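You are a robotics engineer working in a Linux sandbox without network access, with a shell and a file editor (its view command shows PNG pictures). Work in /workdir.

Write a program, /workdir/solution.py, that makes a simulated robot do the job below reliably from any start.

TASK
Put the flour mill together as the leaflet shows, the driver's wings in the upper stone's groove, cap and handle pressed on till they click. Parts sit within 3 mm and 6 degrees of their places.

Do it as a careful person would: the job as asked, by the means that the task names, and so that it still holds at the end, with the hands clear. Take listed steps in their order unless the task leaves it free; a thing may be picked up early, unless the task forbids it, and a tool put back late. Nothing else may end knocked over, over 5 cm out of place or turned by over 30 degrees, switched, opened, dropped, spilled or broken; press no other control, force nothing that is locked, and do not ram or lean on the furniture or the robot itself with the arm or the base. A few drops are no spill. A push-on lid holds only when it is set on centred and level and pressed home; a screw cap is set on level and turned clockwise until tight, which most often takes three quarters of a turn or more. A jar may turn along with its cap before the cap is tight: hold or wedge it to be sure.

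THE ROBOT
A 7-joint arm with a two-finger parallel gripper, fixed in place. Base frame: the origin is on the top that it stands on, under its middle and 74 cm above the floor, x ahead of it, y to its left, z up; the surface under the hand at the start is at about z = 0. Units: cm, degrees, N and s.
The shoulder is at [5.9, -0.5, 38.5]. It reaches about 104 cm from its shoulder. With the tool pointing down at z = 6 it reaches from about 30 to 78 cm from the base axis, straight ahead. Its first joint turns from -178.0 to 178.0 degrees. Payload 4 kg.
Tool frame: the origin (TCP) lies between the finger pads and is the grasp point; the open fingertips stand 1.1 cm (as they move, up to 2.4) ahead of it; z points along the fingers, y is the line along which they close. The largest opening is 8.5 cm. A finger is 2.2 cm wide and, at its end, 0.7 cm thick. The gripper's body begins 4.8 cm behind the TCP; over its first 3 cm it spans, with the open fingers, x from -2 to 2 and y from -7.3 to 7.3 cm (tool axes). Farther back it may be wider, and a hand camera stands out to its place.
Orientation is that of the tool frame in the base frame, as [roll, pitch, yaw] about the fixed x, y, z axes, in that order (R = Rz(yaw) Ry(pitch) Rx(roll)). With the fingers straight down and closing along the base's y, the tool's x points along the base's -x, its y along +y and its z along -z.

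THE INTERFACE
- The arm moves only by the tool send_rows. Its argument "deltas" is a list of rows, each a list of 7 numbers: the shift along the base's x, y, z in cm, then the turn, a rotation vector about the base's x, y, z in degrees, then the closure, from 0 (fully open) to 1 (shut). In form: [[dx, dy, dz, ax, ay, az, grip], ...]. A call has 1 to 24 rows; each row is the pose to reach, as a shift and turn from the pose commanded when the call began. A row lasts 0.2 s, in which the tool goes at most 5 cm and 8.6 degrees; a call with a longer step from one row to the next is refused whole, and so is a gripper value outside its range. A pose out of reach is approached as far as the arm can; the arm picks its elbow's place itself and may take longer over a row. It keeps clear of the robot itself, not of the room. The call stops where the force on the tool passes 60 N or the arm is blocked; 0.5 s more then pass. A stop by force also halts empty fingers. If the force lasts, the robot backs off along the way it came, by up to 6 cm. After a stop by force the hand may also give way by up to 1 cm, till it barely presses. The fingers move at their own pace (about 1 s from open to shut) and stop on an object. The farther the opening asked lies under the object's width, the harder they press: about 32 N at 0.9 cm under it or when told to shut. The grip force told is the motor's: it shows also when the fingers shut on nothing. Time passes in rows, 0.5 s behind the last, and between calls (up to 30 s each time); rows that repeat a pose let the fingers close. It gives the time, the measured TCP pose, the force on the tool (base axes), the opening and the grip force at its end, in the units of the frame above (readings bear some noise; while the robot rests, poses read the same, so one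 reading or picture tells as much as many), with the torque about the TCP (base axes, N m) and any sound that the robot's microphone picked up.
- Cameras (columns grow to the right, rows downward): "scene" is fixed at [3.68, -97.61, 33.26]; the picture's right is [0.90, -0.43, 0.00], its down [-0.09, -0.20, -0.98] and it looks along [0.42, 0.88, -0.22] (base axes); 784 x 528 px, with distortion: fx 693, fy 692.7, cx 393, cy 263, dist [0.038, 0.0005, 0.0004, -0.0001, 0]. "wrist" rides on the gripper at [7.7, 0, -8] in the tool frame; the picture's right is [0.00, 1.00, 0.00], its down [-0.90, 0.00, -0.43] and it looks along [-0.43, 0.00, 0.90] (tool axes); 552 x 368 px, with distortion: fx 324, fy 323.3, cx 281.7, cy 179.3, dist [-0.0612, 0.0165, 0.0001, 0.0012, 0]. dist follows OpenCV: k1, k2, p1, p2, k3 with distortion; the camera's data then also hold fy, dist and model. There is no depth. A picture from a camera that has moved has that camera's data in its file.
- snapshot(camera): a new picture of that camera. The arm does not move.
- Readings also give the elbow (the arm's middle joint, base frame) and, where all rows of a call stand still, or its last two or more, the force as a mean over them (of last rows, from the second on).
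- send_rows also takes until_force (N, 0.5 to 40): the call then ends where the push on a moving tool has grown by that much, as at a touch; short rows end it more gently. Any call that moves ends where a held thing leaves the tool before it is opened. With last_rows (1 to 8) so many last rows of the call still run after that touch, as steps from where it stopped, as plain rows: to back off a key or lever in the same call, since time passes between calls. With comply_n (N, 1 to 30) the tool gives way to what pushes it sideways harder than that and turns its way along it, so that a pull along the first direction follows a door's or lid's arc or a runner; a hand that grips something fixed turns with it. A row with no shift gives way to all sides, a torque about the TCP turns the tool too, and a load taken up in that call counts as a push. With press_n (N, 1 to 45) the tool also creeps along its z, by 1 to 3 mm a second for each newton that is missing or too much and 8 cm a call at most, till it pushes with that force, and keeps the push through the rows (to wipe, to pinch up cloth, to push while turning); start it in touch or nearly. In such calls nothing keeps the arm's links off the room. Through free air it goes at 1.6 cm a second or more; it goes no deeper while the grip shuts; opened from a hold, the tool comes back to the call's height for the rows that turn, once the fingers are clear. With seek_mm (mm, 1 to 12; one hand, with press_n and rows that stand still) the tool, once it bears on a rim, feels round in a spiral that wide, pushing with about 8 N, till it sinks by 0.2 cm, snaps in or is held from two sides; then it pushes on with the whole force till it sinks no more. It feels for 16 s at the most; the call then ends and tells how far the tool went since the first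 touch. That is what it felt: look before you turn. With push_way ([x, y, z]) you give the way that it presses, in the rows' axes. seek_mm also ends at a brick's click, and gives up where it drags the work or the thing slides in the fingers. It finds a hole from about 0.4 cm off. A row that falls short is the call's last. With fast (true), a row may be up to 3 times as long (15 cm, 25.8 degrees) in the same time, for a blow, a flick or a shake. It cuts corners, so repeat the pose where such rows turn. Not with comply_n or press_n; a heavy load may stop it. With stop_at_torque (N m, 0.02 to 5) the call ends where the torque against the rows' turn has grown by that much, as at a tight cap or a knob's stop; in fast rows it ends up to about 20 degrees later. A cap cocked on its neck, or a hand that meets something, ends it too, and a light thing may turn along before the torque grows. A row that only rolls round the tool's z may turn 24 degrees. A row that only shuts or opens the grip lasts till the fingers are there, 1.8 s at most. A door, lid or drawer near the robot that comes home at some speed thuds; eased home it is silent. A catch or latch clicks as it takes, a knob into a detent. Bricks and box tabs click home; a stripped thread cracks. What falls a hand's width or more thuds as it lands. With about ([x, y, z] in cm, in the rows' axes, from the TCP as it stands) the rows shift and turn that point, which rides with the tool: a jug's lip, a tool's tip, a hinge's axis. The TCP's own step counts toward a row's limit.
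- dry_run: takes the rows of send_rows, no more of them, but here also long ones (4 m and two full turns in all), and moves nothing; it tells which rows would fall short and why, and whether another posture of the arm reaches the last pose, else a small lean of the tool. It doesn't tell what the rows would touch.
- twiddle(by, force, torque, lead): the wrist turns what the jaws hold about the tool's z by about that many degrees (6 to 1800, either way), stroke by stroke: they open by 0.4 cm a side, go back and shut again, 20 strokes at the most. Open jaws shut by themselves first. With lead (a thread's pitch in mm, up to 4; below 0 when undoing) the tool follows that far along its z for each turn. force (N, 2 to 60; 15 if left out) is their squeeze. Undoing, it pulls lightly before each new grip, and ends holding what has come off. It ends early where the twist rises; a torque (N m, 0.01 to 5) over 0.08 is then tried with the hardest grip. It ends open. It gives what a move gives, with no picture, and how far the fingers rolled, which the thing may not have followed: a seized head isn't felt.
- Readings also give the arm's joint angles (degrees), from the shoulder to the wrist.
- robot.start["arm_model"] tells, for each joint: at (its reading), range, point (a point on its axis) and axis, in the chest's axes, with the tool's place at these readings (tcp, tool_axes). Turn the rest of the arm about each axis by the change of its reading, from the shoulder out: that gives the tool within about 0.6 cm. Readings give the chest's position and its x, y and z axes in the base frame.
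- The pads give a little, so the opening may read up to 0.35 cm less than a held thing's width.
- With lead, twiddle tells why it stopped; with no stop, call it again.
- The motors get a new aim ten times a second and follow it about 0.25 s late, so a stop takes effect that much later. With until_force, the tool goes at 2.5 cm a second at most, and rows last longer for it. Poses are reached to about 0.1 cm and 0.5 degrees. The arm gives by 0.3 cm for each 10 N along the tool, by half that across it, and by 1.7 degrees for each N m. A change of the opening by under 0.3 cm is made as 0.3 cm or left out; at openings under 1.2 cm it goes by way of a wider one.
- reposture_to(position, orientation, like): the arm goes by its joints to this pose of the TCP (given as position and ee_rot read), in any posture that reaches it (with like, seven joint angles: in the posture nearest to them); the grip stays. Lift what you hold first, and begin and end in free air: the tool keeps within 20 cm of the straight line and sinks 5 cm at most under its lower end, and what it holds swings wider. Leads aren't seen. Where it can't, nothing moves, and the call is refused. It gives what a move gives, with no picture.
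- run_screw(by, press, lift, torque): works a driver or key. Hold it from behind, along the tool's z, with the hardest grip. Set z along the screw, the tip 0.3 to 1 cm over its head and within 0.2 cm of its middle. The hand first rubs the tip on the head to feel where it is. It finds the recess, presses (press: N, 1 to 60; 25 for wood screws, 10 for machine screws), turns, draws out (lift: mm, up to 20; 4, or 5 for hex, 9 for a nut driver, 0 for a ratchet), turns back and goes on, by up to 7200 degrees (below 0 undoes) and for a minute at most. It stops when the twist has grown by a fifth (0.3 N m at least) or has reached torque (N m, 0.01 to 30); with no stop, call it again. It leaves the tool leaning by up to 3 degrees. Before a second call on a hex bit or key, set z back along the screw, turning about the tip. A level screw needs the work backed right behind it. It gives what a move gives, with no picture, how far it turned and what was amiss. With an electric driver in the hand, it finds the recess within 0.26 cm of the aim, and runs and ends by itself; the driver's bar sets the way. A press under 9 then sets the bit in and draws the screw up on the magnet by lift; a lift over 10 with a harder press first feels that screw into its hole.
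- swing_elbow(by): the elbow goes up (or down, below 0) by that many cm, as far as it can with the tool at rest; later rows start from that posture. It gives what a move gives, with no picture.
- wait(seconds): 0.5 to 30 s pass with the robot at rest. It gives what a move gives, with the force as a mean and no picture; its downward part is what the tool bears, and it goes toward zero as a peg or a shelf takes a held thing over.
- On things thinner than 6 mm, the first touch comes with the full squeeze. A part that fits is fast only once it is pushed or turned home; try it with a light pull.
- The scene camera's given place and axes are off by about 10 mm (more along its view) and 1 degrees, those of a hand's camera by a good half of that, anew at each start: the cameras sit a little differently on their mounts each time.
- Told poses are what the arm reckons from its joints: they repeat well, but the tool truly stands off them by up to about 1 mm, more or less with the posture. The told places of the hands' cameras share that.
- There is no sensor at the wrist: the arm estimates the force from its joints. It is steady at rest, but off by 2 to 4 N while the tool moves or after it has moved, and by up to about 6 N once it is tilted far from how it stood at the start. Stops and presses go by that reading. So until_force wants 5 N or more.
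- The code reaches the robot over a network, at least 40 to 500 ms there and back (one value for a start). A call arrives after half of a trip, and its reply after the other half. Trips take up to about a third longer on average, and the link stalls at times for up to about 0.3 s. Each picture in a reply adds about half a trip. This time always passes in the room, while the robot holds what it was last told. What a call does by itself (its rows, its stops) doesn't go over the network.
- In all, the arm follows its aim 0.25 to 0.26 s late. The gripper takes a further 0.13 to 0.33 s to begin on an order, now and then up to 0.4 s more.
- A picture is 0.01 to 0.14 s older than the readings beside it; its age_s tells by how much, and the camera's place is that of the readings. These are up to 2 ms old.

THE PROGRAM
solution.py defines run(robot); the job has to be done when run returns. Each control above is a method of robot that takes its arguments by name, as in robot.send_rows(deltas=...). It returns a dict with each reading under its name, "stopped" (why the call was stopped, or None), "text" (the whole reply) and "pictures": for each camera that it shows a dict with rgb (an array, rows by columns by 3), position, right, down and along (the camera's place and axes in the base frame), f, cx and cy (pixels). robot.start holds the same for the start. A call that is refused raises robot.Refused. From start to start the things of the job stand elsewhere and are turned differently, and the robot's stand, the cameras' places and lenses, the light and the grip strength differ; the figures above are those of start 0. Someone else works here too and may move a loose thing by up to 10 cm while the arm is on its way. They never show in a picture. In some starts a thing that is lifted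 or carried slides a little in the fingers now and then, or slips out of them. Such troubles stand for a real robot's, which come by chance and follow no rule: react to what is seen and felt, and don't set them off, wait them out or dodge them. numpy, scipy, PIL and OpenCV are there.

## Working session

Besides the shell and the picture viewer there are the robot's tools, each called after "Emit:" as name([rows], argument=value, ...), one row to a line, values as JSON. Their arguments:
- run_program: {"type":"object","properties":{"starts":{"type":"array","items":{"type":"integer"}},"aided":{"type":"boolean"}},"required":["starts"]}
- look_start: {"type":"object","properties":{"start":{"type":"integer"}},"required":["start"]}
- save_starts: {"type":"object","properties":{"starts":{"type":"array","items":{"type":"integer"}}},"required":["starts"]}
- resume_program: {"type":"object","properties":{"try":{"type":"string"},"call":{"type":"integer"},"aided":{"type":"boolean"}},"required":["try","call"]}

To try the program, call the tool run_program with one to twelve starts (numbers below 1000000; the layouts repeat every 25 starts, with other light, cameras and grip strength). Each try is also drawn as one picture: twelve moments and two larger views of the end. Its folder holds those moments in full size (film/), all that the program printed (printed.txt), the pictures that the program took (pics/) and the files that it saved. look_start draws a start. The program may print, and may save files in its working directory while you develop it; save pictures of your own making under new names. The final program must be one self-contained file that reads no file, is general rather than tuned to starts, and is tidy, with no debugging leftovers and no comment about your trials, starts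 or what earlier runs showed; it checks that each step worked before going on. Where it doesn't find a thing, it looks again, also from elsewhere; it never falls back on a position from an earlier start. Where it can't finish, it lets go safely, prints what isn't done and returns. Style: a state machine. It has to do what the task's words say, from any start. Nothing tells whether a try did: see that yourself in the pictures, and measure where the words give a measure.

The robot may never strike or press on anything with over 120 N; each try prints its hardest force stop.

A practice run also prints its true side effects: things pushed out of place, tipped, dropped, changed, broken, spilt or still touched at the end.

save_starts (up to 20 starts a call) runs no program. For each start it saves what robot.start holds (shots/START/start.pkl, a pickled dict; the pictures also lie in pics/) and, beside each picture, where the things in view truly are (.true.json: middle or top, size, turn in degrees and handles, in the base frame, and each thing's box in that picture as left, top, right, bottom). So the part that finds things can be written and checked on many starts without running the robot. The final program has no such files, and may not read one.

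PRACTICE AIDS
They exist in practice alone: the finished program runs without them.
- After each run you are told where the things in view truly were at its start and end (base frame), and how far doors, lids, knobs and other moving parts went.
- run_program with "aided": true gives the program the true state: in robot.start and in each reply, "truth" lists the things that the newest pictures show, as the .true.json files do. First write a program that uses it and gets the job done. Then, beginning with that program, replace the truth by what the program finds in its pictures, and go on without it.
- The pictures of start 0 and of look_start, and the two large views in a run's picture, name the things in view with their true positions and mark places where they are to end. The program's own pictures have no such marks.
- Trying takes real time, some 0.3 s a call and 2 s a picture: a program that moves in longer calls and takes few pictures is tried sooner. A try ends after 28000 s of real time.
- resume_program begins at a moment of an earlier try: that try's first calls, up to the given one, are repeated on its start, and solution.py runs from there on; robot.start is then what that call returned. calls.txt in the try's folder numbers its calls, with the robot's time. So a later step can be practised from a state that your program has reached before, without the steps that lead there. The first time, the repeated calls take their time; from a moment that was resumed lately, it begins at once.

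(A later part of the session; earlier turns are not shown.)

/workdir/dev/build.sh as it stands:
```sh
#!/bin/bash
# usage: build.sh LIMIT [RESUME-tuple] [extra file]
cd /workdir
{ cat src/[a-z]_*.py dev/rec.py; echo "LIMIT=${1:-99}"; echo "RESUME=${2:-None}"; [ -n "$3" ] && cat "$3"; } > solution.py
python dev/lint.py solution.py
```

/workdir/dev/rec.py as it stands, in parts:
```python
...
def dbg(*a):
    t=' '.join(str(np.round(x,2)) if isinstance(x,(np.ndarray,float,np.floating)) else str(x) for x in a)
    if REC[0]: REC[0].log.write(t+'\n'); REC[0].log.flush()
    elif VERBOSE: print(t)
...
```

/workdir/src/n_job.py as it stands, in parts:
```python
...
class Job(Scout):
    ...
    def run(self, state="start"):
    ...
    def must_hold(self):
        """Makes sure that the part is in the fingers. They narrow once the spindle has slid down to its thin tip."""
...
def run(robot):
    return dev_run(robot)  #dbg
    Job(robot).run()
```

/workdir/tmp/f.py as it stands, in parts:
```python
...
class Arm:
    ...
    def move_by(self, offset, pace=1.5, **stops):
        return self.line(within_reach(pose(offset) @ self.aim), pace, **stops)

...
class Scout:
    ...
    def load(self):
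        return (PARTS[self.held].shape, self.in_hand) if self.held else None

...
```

```bash
cd /workdir && grep -v '\[time\]' runs/051_start118/log.txt | cut -c1-200 | head -130
```

```text
== plan spindle
plan 0.0 [-0.07  0.   13.02] 0.06 [56.11 30.42 13.95  1.5   9.88 -8.51] 2.87 0.06 [11.66 47.41 17.06 -4.34  8.98 25.83] 2.87 False
== pick spindle
go [56.1  30.42 18.95  1.5   9.88 -8.51] over 18.95 1
  [192]  18x[-0.54,3.37,-1.81,-6.56,-12.84,61.96,0.0] p=[23.9,21.69,20.71] F=[0.2,0.8,-0.9] w=8.53 q=[32,18,-10,133,-13,30,-45]  
  [193]  18x[-1.03,3.43,-1.81,-5.25,0.22,63.53,0.0] p=[22.91,25.17,18.95] F=[-0.3,-0.7,-1.1] w=8.53 q=[41,28,-18,121,10,42,-18]  
  [194]  3x[0.0,0.0,0.0,0.0,0.0,0.0,0.66] p=[22.91,25.16,18.93] F=[-0.4,-0.7,-1.1] w=2.88 q=[41,28,-18,121,10,42,-18]  ['mean force: [-0.42,-0.7,-1.14]']
  [195] wait seconds=0.5 p=[22.91,25.16,18.93] F=[-0.4,-0.7,-1.0] w=2.88 q=[41,28,-18,121,10,42,-18]  ['mean force: [-0.42,-0.72,-1.13]']
  [196] snap
before pick [0.36] [-0.04 -0.06  0.01  0.04 -0.09 -0.07]
  [197]  2x[0.0,-0.08,-1.98,-0.02,-0.07,0.02,0.66] until_force=12 p=[22.91,24.99,16.96] F=[1.0,-2.5,1.6] w=2.88 q=[42,31,-17,122,11,39,-19]  
  [198]  10x[-0.0,0.0,-3.0,0.0,0.0,0.0,0.66] until_force=9 p=[22.87,25.07,13.88] F=[0.2,-0.3,1.1] w=2.88 q=[43,35,-15,123,13,33,-21]  
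  [199]  3x[0.0,0.0,0.0,0.0,0.0,0.0,1.0] p=[22.88,25.07,13.9] F=[0.2,-0.4,1.4] w=0.93 q=[43,35,-15,123,13,33,-21]  ['mean force: [0.2,-0.35,1.38]']
gripped 0.93 0.87 [ 0.09 -0.06 -0.08]
  [200]  10x[0.0,-0.0,6.0,0.0,0.0,0.0,1.0] p=[22.89,25.02,19.92] F=[1.3,-1.4,0.6] w=0.0 q=[40,27,-19,120,9,44,-18] stopped in row 10: the held thing left the tool; the commanded pose is now the measur
!! setback pick it has slipped out of the fingers
== recover spindle
  [201]  3x[0.0,0.0,0.0,0.0,0.0,0.0,0.8] p=[22.9,25.03,19.89] F=[1.4,-1.6,0.8] w=1.67 q=[40,27,-19,120,9,44,-18]  ['mean force: [1.47,-1.52,0.83]']
  [202]  8x[-0.0,0.0,6.0,0.0,0.0,0.0,0.8] until_force=15 p=[22.87,25.05,25.94] F=[1.4,-0.6,-0.3] w=1.67 q=[38,20,-21,116,6,55,-15]  
  [203]  3x[0.0,0.0,0.0,0.0,0.0,0.0,0.0] p=[22.88,25.07,25.94] F=[1.4,-0.5,-0.7] w=8.53 q=[38,20,-21,116,6,55,-15]  ['mean force: [1.36,-0.47,-0.63]']
== locate spindle
go [ 55.42  35.84  23.36  -0.15  15.   -14.44] over 23.36 1
  [204]  3x[3.45,4.49,-2.56,-6.11,0.6,-6.16,0.0] p=[26.38,29.56,23.36] F=[1.3,-0.4,1.3] w=8.53 q=[44,32,-17,103,9,62,-24]  
  [205] wait seconds=0.5 p=[26.36,29.52,23.38] F=[1.1,-0.5,1.5] w=8.53 q=[44,31,-17,103,9,62,-23]  ['mean force: [1.16,-0.56,1.52]']
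  [206] snap
go [ 46.03  31.62  23.4   14.77   2.59 -65.05] over 23.4 1
  [207]  19x[1.63,-6.81,0.04,7.85,1.59,-60.92,0.0] p=[27.99,22.68,23.44] F=[0.0,1.1,0.4] w=8.53 q=[26,20,-8,121,-16,45,-41]  
  [208] wait seconds=0.5 p=[27.98,22.69,23.43] F=[0.0,1.1,0.3] w=8.53 q=[26,20,-8,121,-16,45,-41]  ['mean force: [-0.05,1.14,0.33]']
  [209] snap
go [ 64.88  34.74  22.74 -12.5   17.14  51.11] over 22.74 1
  [210]  19x[-3.15,4.54,-0.34,-2.72,-5.73,67.76,0.0] p=[24.87,27.29,23.1] F=[1.3,-1.0,-0.6] w=8.53 q=[40,26,-20,113,8,53,-15]  
  [211]  19x[-4.07,4.09,-0.34,-10.26,7.3,66.75,0.0] p=[20.76,31.32,22.76] F=[1.3,-0.6,0.4] w=8.53 q=[52,36,-32,103,27,69,19]  
  [212] swing_elbow by=2.24 p=[20.76,31.35,22.73] F=[1.2,-1.2,0.2] w=8.53 q=[58,34,-22,103,22,66,25]  
  [213] wait seconds=0.5 p=[20.77,31.35,22.73] F=[1.2,-1.2,0.2] w=8.53 q=[58,34,-22,103,22,66,25]  ['mean force: [1.22,-1.25,0.19]']
  [214] snap
measure spindle 0.48 at [22.89 25.18  8.8 ] yaw -26.8 tilt 0.2 ERR [-0.11  0.08 -0.  ] y3.2 t0
== plan spindle
plan 0.0 [ 0.07  0.   13.02] 0.06 [56.15 30.42 14.01 -1.14 10.12  7.02] 2.87 0.06 [11.66 47.41 17.06 -4.34  8.98 25.83] 2.87 False
== pick spindle
go [56.13 30.42 19.01 -1.15 10.12  7.04] over 19.01 1
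  [215]  16x[2.23,-6.13,-3.73,10.6,-5.69,-52.17,0.0] p=[23.04,25.19,19.04] F=[0.0,-1.6,-0.9] w=8.53 q=[48,28,-11,120,8,43,-3]  
  [216]  3x[0.0,0.0,0.0,0.0,0.0,0.0,0.66] p=[23.04,25.19,19.04] F=[0.1,-1.5,-0.9] w=2.88 q=[48,28,-11,120,8,43,-2]  ['mean force: [0.07,-1.56,-0.88]']
  [217] wait seconds=0.5 p=[23.04,25.19,19.04] F=[0.1,-1.6,-0.8] w=2.88 q=[48,28,-11,120,8,43,-2]  ['mean force: [0.07,-1.55,-0.88]']
  [218] snap
before pick [0.41] [-0.01 -0.04  0.01  0.03 -0.07 -0.12]
  [219]  3x[-0.02,-0.06,-2.0,0.15,-0.12,0.04,0.66] until_force=12 p=[22.9,25.1,16.98] F=[1.3,-1.5,1.2] w=2.88 q=[49,30,-11,122,9,39,-3]  
  [220]  11x[-0.0,0.0,-3.0,0.0,0.0,0.0,0.66] until_force=9 p=[22.96,25.11,13.96] F=[1.2,-1.3,1.4] w=2.88 q=[50,34,-9,123,11,33,-5]  
  [221]  3x[0.0,0.0,0.0,0.0,0.0,0.0,1.0] p=[22.96,25.12,13.97] F=[1.3,-1.3,1.4] w=0.93 q=[50,34,-9,123,11,33,-5]  ['mean force: [1.26,-1.33,1.48]']
gripped 0.93 0.87 [ 0.05 -0.08 -0.06]
  [222]  10x[0.01,-0.0,6.0,0.0,0.0,0.0,1.0] p=[23.0,25.12,20.03] F=[1.9,-1.1,-1.1] w=0.93 q=[48,26,-12,120,8,44,-2]  
== carry spindle
go [11.63 47.35 26.91 -4.34  8.98 25.87] over 21.52 5
  [223]  1x[-0.0,0.0,1.5,0.0,0.0,0.0,1.0] p=[22.96,25.14,21.56] F=[0.3,-0.3,-0.5] w=0.93 q=[47,24,-12,119,8,47,-2]  
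  [224]  15x[22.35,-8.13,0.0,0.16,-0.15,-18.73,1.0] p=[45.34,17.0,21.45] F=[0.8,-0.8,-1.9] w=0.93 q=[23,36,-4,96,7,58,14]  
  [225]  2x[0.0,0.0,3.0,-0.0,-0.0,-0.0,1.0] p=[45.35,16.99,24.5] F=[0.5,0.6,-0.3] w=0.93 q=[23,33,-4,94,6,62,15]  
  [226]  6x[7.11,-7.53,2.38,-0.06,0.04,-6.81,1.0] p=[52.42,9.44,26.87] F=[0.3,-0.8,-1.3] w=0.93 q=[13,36,-2,83,5,70,21]  
== align spindle
  [227] wait seconds=0.5 p=[52.44,9.47,26.92] F=[-0.1,-0.8,-1.4] w=0.93 q=[13,36,-2,83,5,70,21]  ['mean force: [-0.01,-0.86,-1.43]']
  [228] snap
held 0.33 [ 0.04 -0.05  0.02  0.25  0.04 -0.01] at [52.44  9.57 21.79] yaw 37.8 tilt 0.4 ERR [0.04 0.17 0.09] y-0.2 t0
  [229]  5x[-0.05,0.03,-2.03,-0.32,0.02,-0.15,1.0] until_force=15 p=[52.38,9.51,24.83] F=[-0.4,-0.7,-0.1] w=0.93 q=[13,38,-2,84,5,68,20]  
  [230] wait seconds=0.5 p=[52.39,9.52,24.88] F=[-0.4,-0.8,0.1] w=0.93 q=[13,38,-2,84,5,68,20]  ['mean force: [-0.37,-0.75,0.02]']
  [231] snap
held 0.35 [ 0.   -0.01  0.02  0.1  -0.03  1.  ] at [52.36  9.55 19.74] yaw 38.3 tilt 0.1 ERR [-0.04  0.15  0.04] y0.3 t0
guide [0.33] [-0.01  0.04 -0.    0.    0.   -0.  ] at [53.36 10.35  3.54] yaw 127.5 tilt 0.0 ERR [-0.04  0.15  0.04] y0.5 t0
runner [ 0.07 -0.1 ] 0.07 [0.56] at [52.4   9.7   9.56] yaw -52.4 tilt 0.1 ERR [-0.1   0.1   0.06] y0.6 t0
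  [232]  3x[-0.01,0.04,-0.61,-0.07,-0.02,-0.9,1.0] until_force=7.0 p=[52.4,9.5,24.27] F=[0.8,-1.6,0.9] w=0.87 q=[13,38,-1,85,5,67,20]  
== insert spindle
  [233]  24x[0.0,0.0,-3.32,0.0,-0.0,-0.0,1.0] until_force=7.0 p=[52.35,9.56,20.88] F=[0.4,0.5,1.3] w=0.87 q=[14,40,0,87,4,62,20]  
  [234]  24x[0.0,0.0,-3.32,0.0,0.0,0.0,1.0] until_force=7.0 p=[52.41,9.55,17.58] F=[0.0,-0.1,-0.3] w=0.87 q=[14,43,0,88,5,57,20]  
  [235]  12x[0.0,0.0,-1.66,0.0,0.0,0.0,1.0] until_force=7.0 p=[52.42,9.53,16.96] F=[-0.8,-1.3,1.5] w=0.87 q=[14,44,0,89,5,57,20] stopped in row 9: the force on the tool changed by as much as was asked
  descend False -0.0 [0. 0. 0. 0. 0. 0.] [-0.8 -1.3  1.5] 0
== release spindle
  [236]  3x[0.0,0.0,0.0,0.0,0.0,0.0,0.66] p=[52.43,9.53,16.96] F=[-0.6,-1.3,1.5] w=2.88 q=[14,44,0,89,5,57,20]  ['mean force: [-0.69,-1.35,1.46]']
  [237]  10x[0.0,-0.0,7.6,0.0,0.0,0.0,0.66] p=[52.38,9.56,24.6] F=[-0.3,-2.3,-0.5] w=2.88 q=[14,38,0,84,4,67,21]  
  [238]  3x[0.0,0.0,0.0,0.0,0.0,0.0,0.0] p=[52.38,9.56,24.58] F=[-0.1,-2.3,-0.7] w=8.53 q=[14,38,0,84,4,67,20]  ['mean force: [-0.12,-2.28,-0.75]']
== check spindle
go [ 16.45  49.79  27.69 -14.95   1.25  10.23] over 27.69 1
  [239]  8x[1.42,4.45,3.13,-8.81,-12.74,-8.47,0.0] p=[53.74,14.01,27.74] F=[0.8,-1.2,2.4] w=8.53 q=[29,34,7,86,12,64,-3]  
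  [240] wait seconds=0.5 p=[53.74,14.01,27.73] F=[0.8,-1.3,2.4] w=8.53 q=[29,34,7,86,12,64,-3]  ['mean force: [0.84,-1.29,2.42]']
  [241] snap
go [  6.84  49.77  27.68  14.95   1.27 -25.16] over 27.68 1
  [242]  18x[1.67,-8.18,-0.02,27.85,5.75,-45.43,0.0] p=[55.49,5.84,27.66] F=[2.0,1.4,1.0] w=8.53 q=[1,34,6,86,-19,65,-6]  
  [243] wait seconds=0.5 p=[55.49,5.86,27.65] F=[2.0,1.6,1.0] w=8.53 q=[1,34,6,86,-19,65,-6]  ['mean force: [1.97,1.46,1.08]']
  [244] snap
go [   8.5    43.81   27.84    0.83  -14.98 -101.83] over 27.84 1
  [245]  12x[-3.07,0.29,0.08,-4.74,-0.82,-37.72,0.0] p=[52.42,6.12,27.79] F=[1.0,-1.5,-0.4] w=8.53 q=[13,25,16,101,-21,50,-42]  
  [246]  12x[-3.06,0.21,0.08,1.3,-4.75,-37.71,0.0] p=[49.33,6.38,27.8] F=[1.7,1.7,0.3] w=8.53 q=[30,18,29,116,-19,35,-83]  
  [247] wait seconds=0.5 p=[49.34,6.36,27.79] F=[1.6,1.7,0.4] w=8.53 q=[30,18,29,116,-19,35,-83]  ['mean force: [1.64,1.72,0.42]']
  [248] snap
mill [0.42] at [53.41 10.32  3.54] yaw 127.5 tilt 0.0 ERR [0.01 0.12 0.04] y0.5 t0
spindle [  0.02  -0.07   3.97  -0.18  -0.18 -89.97] at [52.42  9.59 11.81] yaw 37.5 tilt 0.3 ERR [0.02 0.09 0.01] y0.5 t0
check 0.38 [0.07 0.03] at [52.43  9.59 11.81] yaw 37.5 tilt 0.2 ERR [0.03 0.09 0.01] y0.5 t0
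runner [ 0.07 -0.09] 0.13 [0.56] at [52.44  9.67  9.55] yaw -52.4 tilt 0.1 ERR [-0.06  0.07  0.05] y0.6 t0
== locate spindle
go [  32.48   55.57   13.37    0.      0.   -103.14] over 13.37 1
  [249]  11x[3.49,23.4,-14.47,-5.84,13.91,22.5,0.0] p=[52.83,29.78,13.36] F=[1.4,-0.9,-0.4] w=8.53 q=[43,51,19,83,-20,49,-88]  
  [250] wait seconds=0.5 p=[52.84,29.74,13.38] F=[1.5,-1.0,-0.5] w=8.53 q=[43,51,19,83,-20,49,-88]  ['mean force: [1.49,-0.95,-0.51]']
  [251] snap
go [35.07 57.4  13.37  0.    0.   14.27] over 13.37 1
  [252]  14x[0.06,1.56,0.0,-0.02,-0.02,60.0,0.0] p=[52.94,31.29,13.35] F=[2.0,-0.5,0.1] w=8.53 q=[36,51,4,80,-4,49,-41]  
  [253]  14x[0.02,1.58,0.0,-0.02,-0.0,60.0,0.0] p=[52.86,32.85,13.37] F=[0.4,-0.5,1.0] w=8.53 q=[29,53,-11,78,12,51,6]  
  [254] wait seconds=0.5 p=[52.9,32.82,13.36] F=[0.3,-0.5,0.8] w=8.53 q=[29,53,-11,78,12,51,6]  ['mean force: [0.35,-0.49,0.84]']
  [255] snap
go [ 35.46  54.29  13.37   0.     0.   133.87] over 13.37 1
  [256]  14x[-1.36,-0.73,0.0,0.01,0.03,59.99,0.0] p=[51.55,32.09,13.32] F=[2.9,1.2,0.4] w=8.53 q=[21,54,-26,81,27,51,54]  
  [257] swing_elbow by=2.2 p=[51.57,32.07,13.33] F=[2.0,-1.0,0.4] w=8.53 q=[26,52,-16,81,17,49,62]  
  [258]  14x[-1.35,-0.74,0.0,0.01,0.01,59.99,0.0] p=[50.21,31.42,13.34] F=[0.5,-0.1,0.4] w=8.53 q=[18,54,-31,84,33,51,109]  
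  [259] swing_elbow by=3.08 p=[50.17,31.41,13.36] F=[3.3,-1.5,-0.7] w=8.53 q=[26,50,-16,85,18,47,120]  
  [260] wait seconds=0.5 p=[50.17,31.41,13.34] F=[3.3,-1.5,-0.7] w=8.53 q=[26,50,-17,85,18,47,120]  ['mean force: [3.33,-1.43,-0.71]']
  [261] snap
measure driver 0.65 at [52.12 31.32  2.21] yaw 138.0 tilt 0.0 ERR [-0.08  0.02  0.01] y-0.0 t0
== plan driver
plan 2.0 [0.6  0.   3.74] 0.25 [ 34.78  55.61   4.75 -19.47  -4.57 103.19] 4.36 1.78 [ 12.28  47.12  13.58 -18.07  -8.53 115.2 ] 4.36 False
== pick driver
go [ 34.78  55.61   9.75 -19.47  -4.57 103.19] over 9.75 1
  [262]  12x[1.5,0.28,-3.61,-8.82,-18.06,-31.03,0.0] p=[51.7,31.71,9.75] F=[1.0,-1.4,1.2] w=8.53 q=[50,54,8,86,20,41,77]  
  [263]  3x[0.0,0.0,0.0,0.0,0.0,0.0,0.49] p=[51.71,31.71,9.77] F=[0.9,-1.4,1.1] w=4.31 q=[50,54,8,86,20,41,77]  ['mean force: [0.98,-1.34,1.14]']
  [264] wait seconds=0.5 p=[51.71,31.71,9.77] F=[1.0,-1.3,1.2] w=4.31 q=[50,54,8,86,20,41,77]  ['mean force: [1.0,-1.33,1.17]']
  [265] snap
before pick [0.59] [ 0.02 -0.07  0.02  0.02  0.05 -0.05]
  [266]  3x[0.02,-0.05,-2.0,0.02,0.07,0.06,0.49] until_force=12 p=[51.69,31.62,7.72] F=[1.2,-0.7,2.4] w=4.31 q=[51,56,9,86,21,39,76]  
  [267]  11x[0.0,0.0,-3.0,0.0,0.0,0.0,0.49] until_force=9 p=[51.73,31.65,4.8] F=[0.7,-1.4,2.2] w=4.31 q=[51,60,9,86,21,36,74]  
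  [268]  3x[0.0,0.0,0.0,0.0,0.0,0.0,1.0] p=[51.72,31.64,4.8] F=[0.7,-1.6,2.4] w=2.33 q=[51,60,9,86,21,36,74]  ['mean force: [0.72,-1.52,2.35]']
gripped 2.33 2.36 [ 0.03 -0.    0.02]
  [269]  6x[-0.0,-0.0,3.5,0.0,0.0,0.0,1.0] p=[51.72,31.66,8.32] F=[3.0,-0.7,0.5] w=2.33 q=[50,56,8,86,21,39,76]  
== carry driver
go [ 12.28  47.12  26.71 -18.07  -8.55 115.24] over 12.77 5
  [270]  3x[0.0,0.0,4.5,0.0,0.0,0.0,1.0] p=[51.75,31.63,12.79] F=[2.3,-2.2,0.0] w=2.33 q=[50,51,7,86,21,44,77]  
  [271]  7x[1.4,-11.18,0.0,0.08,0.05,-5.2,1.0] p=[53.07,20.4,12.75] F=[1.2,1.7,0.6] w=2.33 q=[42,47,11,98,22,34,81]  
```

```bash
cd /workdir && cat > dev/x_tip.py <<'EOF'
def experiment(job,state):
    job.came_from={'spindle':job.source.at}
    if state=='carry':
        job.must_hold(); dbg('slid',job.slid); job.arm.move_by(Z*job.slid,0.6)
    job.run(state)
EOF
dev/build.sh 4 "('050_start118',200)" dev/x_tip.py
```

```text
lint done
```

Emit:
resume_program(try="050_start118", call=200, aided=true)

```text
start 118: the program ran to its end; ended at 704 s after 81 calls; force stops 0; side effects: none; picture: runs/052_start118/film.png
truly, at the start (base frame, cm): flour mill housing middle [53.4, 10.2, 3.5], turned 127.0 degrees; bed stone middle [75.0, 0.2, 2.1], turned 140.0 degrees; runner stone middle [85.5, -11.5, 2.1], turned -77.0 degrees; wooden hoop middle [75.2, -24.7, 3.7], turned 22.0 degrees; flour drawer middle [69.2, -10.7, 2.9], turned -55.0 degrees; spindle middle [23.0, 25.1, 8.8], turned 135.0 degrees; winged driver middle [52.2, 31.3, 2.2], turned 138.0 degrees; short spring middle [47.7, 39.8, 1.6], turned -74.0 degrees; hopper middle [32.7, 21.1, 3.3], turned -39.0 degrees; bearing bar middle [43.9, 29.8, 1.9], turned -33.0 degrees; mill crank middle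 [29.1, 36.5, 2.5], turned -25.0 degrees; crank handle middle [39.2, 38.5, 3.3], turned 135.0 degrees; spindle cap middle [42.5, 44.1, 1.0], turned 46.0 degrees; flour mill leaflet middle [35.6, -11.1, 13.3], turned 135.0 degrees; millstone board middle [74.8, -10.8, 0.5], turned 140.0 degrees
truly, at the end (base frame, cm): flour mill housing middle [53.4, 10.2, 3.5], turned 127.0 degrees; bed stone middle [52.5, 9.4, 7.3], turned 59.0 degrees; runner stone middle [52.5, 9.6, 9.5], turned 127.0 degrees; wooden hoop middle [75.2, -24.7, 3.7], turned 22.0 degrees; flour drawer middle [69.2, -10.7, 2.9], turned -55.0 degrees; spindle middle [52.4, 9.5, 11.8], turned 128.0 degrees; winged driver middle [52.5, 9.6, 11.0], turned -52.0 degrees; short spring middle [47.7, 39.8, 1.6], turned -74.0 degrees; hopper middle [32.7, 21.1, 3.3], turned -39.0 degrees; bearing bar middle [43.9, 29.8, 1.9], turned -33.0 degrees; mill crank middle [29.1, 36.5, 2.5], turned -25.0 degrees; crank handle middle [39.2, 38.5, 3.3], turned 135.0 degrees; spindle cap middle [42.5, 44.1, 1.0], turned 46.0 degrees; flour mill leaflet middle [35.6, -11.1, 13.3], turned 135.0 degrees; hopper board middle [35.0, 28.6, 1.9], turned 135.0 degrees; millstone board middle [74.8, -10.8, 0.5], turned 140.0 degrees
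```

```bash
cd /workdir && grep -v '^  \[\|^go ' runs/052_start118/log.txt | cut -c1-200 | head -50; dev/build.sh 4 "('050_start118',472)" dev/x_tip.py
```

```text
slid 3.85
== carry spindle
== align spindle
held 0.29 [ 0.04 -0.04  0.   -0.04 -0.05  2.99] at [52.33  9.56 21.73] yaw -139.5 tilt 0.2 ERR [-0.07  0.06 -3.87] y2.5 t0 ***
held 0.3 [ 0.02 -0.01  0.01  0.06  0.03  4.95] at [52.36  9.54 19.76] yaw -137.5 tilt 0.1 ERR [-0.04  0.04 -3.84] y7.5 t0 ***
held 0.31 [ 0.    0.    0.01  0.07  0.06 -1.08] at [52.38  9.61 19.74] yaw -143.6 tilt 0.2 ERR [-0.02  0.11 -3.86] y6.4 t0 ***
guide [0.26] [-0.    0.07 -0.    0.   -0.    0.01] at [53.37 10.38  3.54] yaw 127.5 tilt 0.0 ERR [-0.03  0.18  0.04] y0.5 t0
runner [ 0.06 -0.1 ] 0.09 [0.6] at [52.41  9.73  9.56] yaw -52.4 tilt 0.1 ERR [-0.09  0.13  0.06] y0.6 t0
== insert spindle
  descend False -3.96 [0. 0. 0. 0. 0. 0.] [ 0.2 -0.7  2.5] 0
== release spindle
== check spindle
mill [0.44] at [53.4  10.31  3.54] yaw 127.5 tilt 0.0 ERR [0.   0.11 0.04] y0.5 t0
spindle [ 0.08 -0.05  3.97 -0.18 -0.06 86.88] at [52.4   9.61 11.81] yaw -145.6 tilt 0.2 ERR [0.   0.11 0.01] y3.4 t0
check 0.37 [0.12 0.03] at [52.4   9.61 11.81] yaw -144.5 tilt 0.2 ERR [0.   0.11 0.01] y4.5 t0
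runner [ 0.06 -0.1 ] 0.32 [0.58] at [52.45  9.65  9.55] yaw -52.2 tilt 0.1 ERR [-0.05  0.05  0.05] y0.8 t0
== locate spindle
measure driver 0.66 at [52.13 31.33  2.27] yaw 137.9 tilt 0.0 ERR [-0.07  0.03  0.07] y-0.1 t0
== plan driver
plan 2.0 [-0.6   0.    3.74] 0.25 [ 34.77  55.63   4.8  -19.48  -4.54 103.12] 4.36 1.85 [ 10.97  47.64  13.58  17.92   8.92 -63.47] 4.36 False
== pick driver
before pick [0.58] [-0.01 -0.04  0.01  0.03  0.05 -0.01]
gripped 2.33 2.36 [ 0.    0.03 -0.04]
== carry driver
== align driver
held 0.54 [-0.03 -0.02 -0.   -0.85 -0.31 -0.13] at [52.48  9.66 24.12] yaw 124.1 tilt 0.9 ERR [-0.02  0.06  0.12] y0.1 t1
held 0.62 [-0.02  0.01 -0.01 -0.09 -0.46  0.06] at [52.41  9.68 22.05] yaw 124.2 tilt 0.5 ERR [0.01 0.18 0.05] y0.2 t-0
guide [0.39] [ 0.01 -0.    0.   -0.01  0.03 -0.04] at [52.41  9.61 11.81] yaw -145.7 tilt 0.2 ERR [0.01 0.11 0.01] y3.3 t0
== insert driver
  descend False 0.03 [0. 0. 0. 0. 0. 0.] [0.2 0.  1.3] 0
== release driver
== check driver
mill [0.42] at [53.4  10.31  3.54] yaw 127.5 tilt 0.0 ERR [-0.    0.11  0.04] y0.5 t0
spindle [ 0.08 -0.05  3.96  0.16 -0.03 87.9 ] at [52.4   9.64 11.8 ] yaw -144.6 tilt 0.1 ERR [-0.    0.14  0.  ] y-2.6 t-1
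check 0.4 [0.12 0.06] at [52.42  9.63 10.99] yaw 127.9 tilt 0.3 ERR [-0.08  0.03 -0.01] y-0.1 t0
== locate driver
lint done
```

Emit:
resume_program(try="050_start118", call=472, aided=true)

```text
start 118: the program ran to its end; ended at 1690 s after 319 calls; force stops 0; side effects: none; picture: runs/053_start118/film.png
truly, at the start (base frame, cm): flour mill housing middle [53.4, 10.2, 3.5], turned 127.0 degrees; bed stone middle [75.0, 0.2, 2.1], turned 140.0 degrees; runner stone middle [85.5, -11.5, 2.1], turned -77.0 degrees; wooden hoop middle [75.2, -24.7, 3.7], turned 22.0 degrees; flour drawer middle [69.2, -10.7, 2.9], turned -55.0 degrees; spindle middle [23.0, 25.1, 8.8], turned 135.0 degrees; winged driver middle [52.2, 31.3, 2.2], turned 138.0 degrees; short spring middle [47.7, 39.8, 1.6], turned -74.0 degrees; hopper middle [32.7, 21.1, 3.3], turned -39.0 degrees; bearing bar middle [43.9, 29.8, 1.9], turned -33.0 degrees; mill crank middle [29.1, 36.5, 2.5], turned -25.0 degrees; crank handle middle [39.2, 38.5, 3.3], turned 135.0 degrees; spindle cap middle [42.5, 44.1, 1.0], turned 46.0 degrees; flour mill leaflet middle [35.6, -11.1, 13.3], turned 135.0 degrees; millstone board middle [74.8, -10.8, 0.5], turned 140.0 degrees
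truly, at the end (base frame, cm): flour mill housing middle [53.5, 10.2, 3.5], turned 127.0 degrees; bed stone middle [52.4, 9.4, 7.3], turned 58.0 degrees; runner stone middle [45.6, 18.1, 5.2], turned 119.0 degrees; wooden hoop middle [75.2, -24.7, 3.7], turned 22.0 degrees; flour drawer middle [69.2, -10.7, 2.9], turned -55.0 degrees; spindle middle [22.9, 50.0, 0.5], turned 0.0 degrees; winged driver middle [52.1, 31.3, 2.2], turned 138.0 degrees; short spring middle [47.7, 39.8, 1.6], turned -74.0 degrees; hopper middle [32.5, 27.0, 3.8], turned 1.0 degrees; bearing bar middle [43.9, 29.8, 1.9], turned -33.0 degrees; mill crank middle [29.1, 36.5, 2.5], turned -25.0 degrees; crank handle middle [39.2, 38.6, 3.3], turned 135.0 degrees; spindle cap middle [42.5, 44.1, 1.0], turned 46.0 degrees; hopper board middle [34.9, 28.7, 1.9], turned 135.0 degrees
Setback with the spindle: stopped on the way: it fell short.
Setback with the spindle: it is not on the mill.
Setback with the spindle: there is no room to grip it.
Setback with the spindle: there is no room to grip it.
Setback with the spindle: there is no room to grip it.
Setback with the spindle: there is no room to grip it.
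Setback with the spindle: there is no room to grip it.
Setback with the spindle: there is no room to grip it.
Setback with the spindle: there is no room to grip it.
Setback with the spindle: it has been tried too often.
Not done: spindle, driver, spring, hoop, hopper, bar, crank, cap, handle, drawer (spindle: it has been tried too often).
```

```bash
cd /workdir && grep -v '^  \[\|^go ' runs/053_start118/log.txt | cut -c1-200 | head -120
```

```text
== check spindle
!! setback check stopped on the way: it fell short
== recover spindle
== check spindle
!! untangle [8.1, 37.4, -26.9, 100.1, 36.9, 54.2, 107.2]
mill [0.48] at [53.4  10.29  3.49] yaw 127.5 tilt 0.0 ERR [-0.1   0.09 -0.01] y0.5 t0
spindle [  -0.5     0.05    4.26   -0.43   -2.99 -179.58] at [52.44  8.97 12.05] yaw -52.1 tilt 1.9 ERR [29.24 -9.43 10.35] y14.9 t-98 ***
check 0.13 [0.71 0.28] at [52.55  9.08 12.05] yaw -52.5 tilt 0.9 ERR [29.35 -9.32 10.35] y14.5 t-99 ***
seek spindle 0.24 at [63.3  -1.98  0.72] yaw -39.4 tilt 87.9 ERR [ 40.1  -20.38  -0.98] y27.6 t-12 ***
seek spindle 0.42 at [21.29 14.96  1.27] yaw 151.5 tilt 81.6 ERR [-1.91 -3.44 -0.43] y38.5 t-18 ***
measure spindle 0.48 at [23.12 18.45  1.77] yaw -27.8 tilt 100.2 ERR [-0.08  0.05  0.07] y39.2 t0
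== plan spindle
plan 3.5 [-2.33  0.   10.15] 1.1 [43.82 22.71  3.51 15.73 15.01 19.95] 2.17 6.78 [ 70.78  53.65   2.8   -8.7  -18.01 154.22] 2.87 True
== pick spindle
before pick [0.43] [-0.05 -0.01  0.01  0.1  -0.07 -0.16]
gripped 0.93 0.87 [ 0.12 -0.09 -0.  ]
== carry spindle
== align spindle
held 0.41 [ 0.02  0.03 -0.01 -1.71 -5.31 -0.35] at [22.13 48.9   3.62] yaw -21.5 tilt 87.8 ERR [ 0.03 -0.    0.02] y-42.5 t-0
held 0.5 [ 0.07  0.04  0.03 -0.85 -0.47 -0.14] at [22.08 49.    1.84] yaw -65.2 tilt 90.4 ERR [0.08 0.1  0.04] y-25.2 t0
== insert spindle
  descend False 0.03 [0. 0. 0. 0. 0. 0.] [ 2.4 -0.4  0.6] 0
== release spindle
== locate spindle
measure spindle 0.53 at [21.99 49.07  0.42] yaw -91.4 tilt 90.7 ERR [-0.01  0.07 -0.08] y43.6 t1
== plan spindle
plan 3.5 [ 2.33  0.   10.15] 7.68 [ 70.86  53.76   2.72  -8.74 -17.27 154.99] 2.87 7.14 [ 73.23  50.82   2.8   -9.46 -17.62 151.77] 2.87 True
== pick spindle
before pick [0.48] [-0.01  0.04  0.    0.04 -0.02 -0.28]
gripped 0.87 0.87 [-0.1  -0.05  0.05]
== carry spindle
== align spindle
held 0.43 [-0.    0.    0.03 -3.45 -3.58 -0.33] at [18.95 46.99  3.77] yaw 133.0 tilt 90.1 ERR [ 0.15  0.19 -0.03] y-30.0 t0
held 0.47 [ 0.01 -0.03  0.03  0.11 -0.05 -0.2 ] at [19.08 46.95  1.79] yaw -120.4 tilt 89.8 ERR [ 0.18  0.15 -0.01] y19.6 t-0
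== insert spindle
  descend False -0.0 [0. 0. 0. 0. 0. 0.] [ 3.1 -1.2  1.9] 0
== release spindle
== locate spindle
measure spindle 0.52 at [18.86 47.02  0.44] yaw 135.5 tilt 90.6 ERR [ 0.06  0.12 -0.06] y0.5 t1
== plan spindle
== make_room spindle
== locate spindle
measure spindle 0.51 at [18.68 46.85  0.52] yaw -44.9 tilt 89.9 ERR [-0.12 -0.05  0.02] y0.1 t-0
== plan spindle
plan 3.5 [ 2.1  0.  11. ] 3.49 [ 76.95  45.84   2.62  -2.11   1.38 -31.9 ] 2.87 2.74 [ 68.    53.93   2.57   0.     0.   112.  ] 2.87 True
== pick spindle
before pick [0.45] [-0.03  0.04  0.    0.01 -0.01  0.15]
gripped 0.99 0.87 [ 0.07 -0.11 -0.02]
== carry spindle
== align spindle
held 0.45 [ 0.02  0.01  0.06 -1.   -0.06 -0.07] at [23.05 49.9   3.78] yaw 105.6 tilt 89.7 ERR [ 0.05 -0.    0.08] y0.6 t-1
held 0.53 [ 0.01  0.01  0.05 -0.   -0.08  0.05] at [22.97 49.98  1.79] yaw -131.3 tilt 89.9 ERR [ 0.07 -0.02  0.09] y29.7 t-0
== insert spindle
  descend False 0.19 [0. 0. 0. 0. 0. 0.] [1.4 0.3 1.4] 0
== release spindle
== locate spindle
measure spindle 0.51 at [22.88 50.21  0.4 ] yaw -89.8 tilt 88.4 ERR [-0.02  0.21 -0.1 ] y0.2 t-2
== plan spindle
== make_room spindle
== locate spindle
measure spindle 0.51 at [22.86 50.21  0.45] yaw -89.7 tilt 88.7 ERR [-0.04  0.21 -0.05] y0.3 t-1
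== plan spindle
== make_room spindle
== locate spindle
measure spindle 0.49 at [22.89 50.18  0.44] yaw -89.3 tilt 89.0 ERR [-0.01  0.18 -0.06] y0.7 t-1
== plan spindle
== make_room spindle
== locate spindle
measure spindle 0.51 at [22.89 50.2   0.37] yaw -89.6 tilt 88.0 ERR [-0.01  0.2  -0.13] y0.4 t-2
== plan spindle
== make_room spindle
== locate spindle
measure spindle 0.49 at [22.92 50.2   0.37] yaw -89.2 tilt 88.5 ERR [ 0.02  0.2  -0.13] y0.8 t-2
== plan spindle
== make_room spindle
== locate spindle
measure spindle 0.52 at [22.89 50.2   0.39] yaw -89.7 tilt 88.7 ERR [-0.01  0.2  -0.11] y0.3 t-1
== plan spindle
== make_room spindle
!! setback make_room it has been tried too often
== give_up spindle
```

```bash
cd /workdir && python - <<'EOF'
import pickle,glob
for run in ('053_start118',):
    out=[]
    for f in sorted(glob.glob(f'runs/{run}/ck*')):
        st,d,w,a,T=pickle.load(open(f,'rb')); out.append(f"{int(f[-8:-4])}:{st}")
    print(run,' '.join(out))
EOF
grep -v '^  \[\|^go ' runs/036_start19/log.txt | awk '/== plan spindle/{f=1} /== plan driver/{exit} f' | cut -c1-170 | grep '^plan\|^measure\|==  *make\|setback'
```

```text
053_start118 472:check 473:recover 474:check 555:pick 565:carry 570:align 576:insert 577:release 580:locate 596:pick 607:carry 608:align 614:insert 615:release 618:locate 639:locate 660:pick 679:carry 686:align 692:insert 693:release 696:locate 713:locate 728:locate 743:locate 759:locate 774:locate 790:give_up
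plan 0.0 [ 0.    0.   13.02] 0.0 [ 25.94  60.65  13.94  -0.16  -0.29 -71.03] 2.87 0.0 [  -9.63   39.64   17.06    0.01   -0.05 -124.07] 2.87 False
!! setback pick it did not come up with the fingers
measure spindle 0.42 at [60.54 26.49  8.78] yaw -125.9 tilt 0.1 ERR [ 0.14 -0.01 -0.02] y1.1 t0
plan 0.0 [ 0.14  0.   13.  ] 0.25 [ 25.8   60.71  13.98  17.52   9.51 -61.69] 2.87 0.25 [ -9.75  39.76  17.03  11.18  16.55 -33.95] 2.87 False
!! setback insert it finds nothing to rest on
measure housing 0.5 at [46.05 -7.49  3.48] yaw 46.2 tilt 0.0 ERR [ 0.15  0.01 -0.02] y0.2 t0
measure spindle 0.35 at [60.57 26.48  7.75] yaw 55.1 tilt 0.3 ERR [ 0.17 -0.02 -1.05] y-0.9 t0 ***
measure spindle 0.27 at [54.39 27.3   1.78] yaw -47.1 tilt 86.2 ERR [-4.21  1.2  -7.02] y-15.1 t86 ***
measure spindle 0.14 at [60.27 26.22  8.77] yaw 82.2 tilt 2.3 ERR [ 1.67  0.12 -0.03] y24.2 t2 ***
measure spindle 0.3 at [53.41 26.98  0.72] yaw 138.2 tilt 91.4 ERR [-5.09  0.88 -8.08] y-8.8 t91 ***
measure spindle 0.27 at [ 15.86 -12.17   0.95] yaw -44.8 tilt 92.2 ERR [-42.64 -38.27  -7.85] y-11.8 t92 ***
!! setback locate it is not to be seen
!! setback locate it is not to be seen
measure spindle 0.37 at [26.82  2.51  0.44] yaw 133.4 tilt 92.8 ERR [-31.68 -23.59  -8.36] y-13.6 t93 ***
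== make_room spindle
measure drawer 0.59 at [ 26.17 -10.58   2.83] yaw 178.7 tilt 0.0 ERR [-0.03  0.02 -0.07] y-0.3 t0
!! setback pick it has moved
measure spindle 0.35 at [27.19  3.12  0.91] yaw 132.3 tilt 92.4 ERR [-31.31 -22.98  -7.89] y-14.7 t92 ***
measure spindle 0.31 at [18.6  -0.36  7.  ] yaw 24.3 tilt 29.9 ERR [-39.9  -26.46  -1.8 ] y-32.7 t30 ***
measure spindle 0.19 at [ 11.36 -16.68   0.8 ] yaw -44.5 tilt 93.4 ERR [-47.14 -42.78  -8.  ] y-11.5 t93 ***
measure spindle 0.32 at [27.09  3.05  0.83] yaw 132.4 tilt 92.5 ERR [-31.41 -23.05  -7.97] y-14.6 t93 ***
measure spindle 0.24 at [ 20.23 -37.04   0.69] yaw -135.0 tilt 91.4 ERR [-38.27 -63.14  -8.11] y-12.0 t91 ***
!! setback locate it is not to be seen
measure spindle 0.27 at [28.2   4.02  0.6 ] yaw 131.7 tilt 87.8 ERR [-30.3  -22.08  -8.2 ] y-15.3 t88 ***
!! setback locate it is not to be seen
!! setback locate it is not to be seen
!! setback locate it is not to be seen
!! setback locate it is not to be seen
!! setback locate it is not to be seen
```

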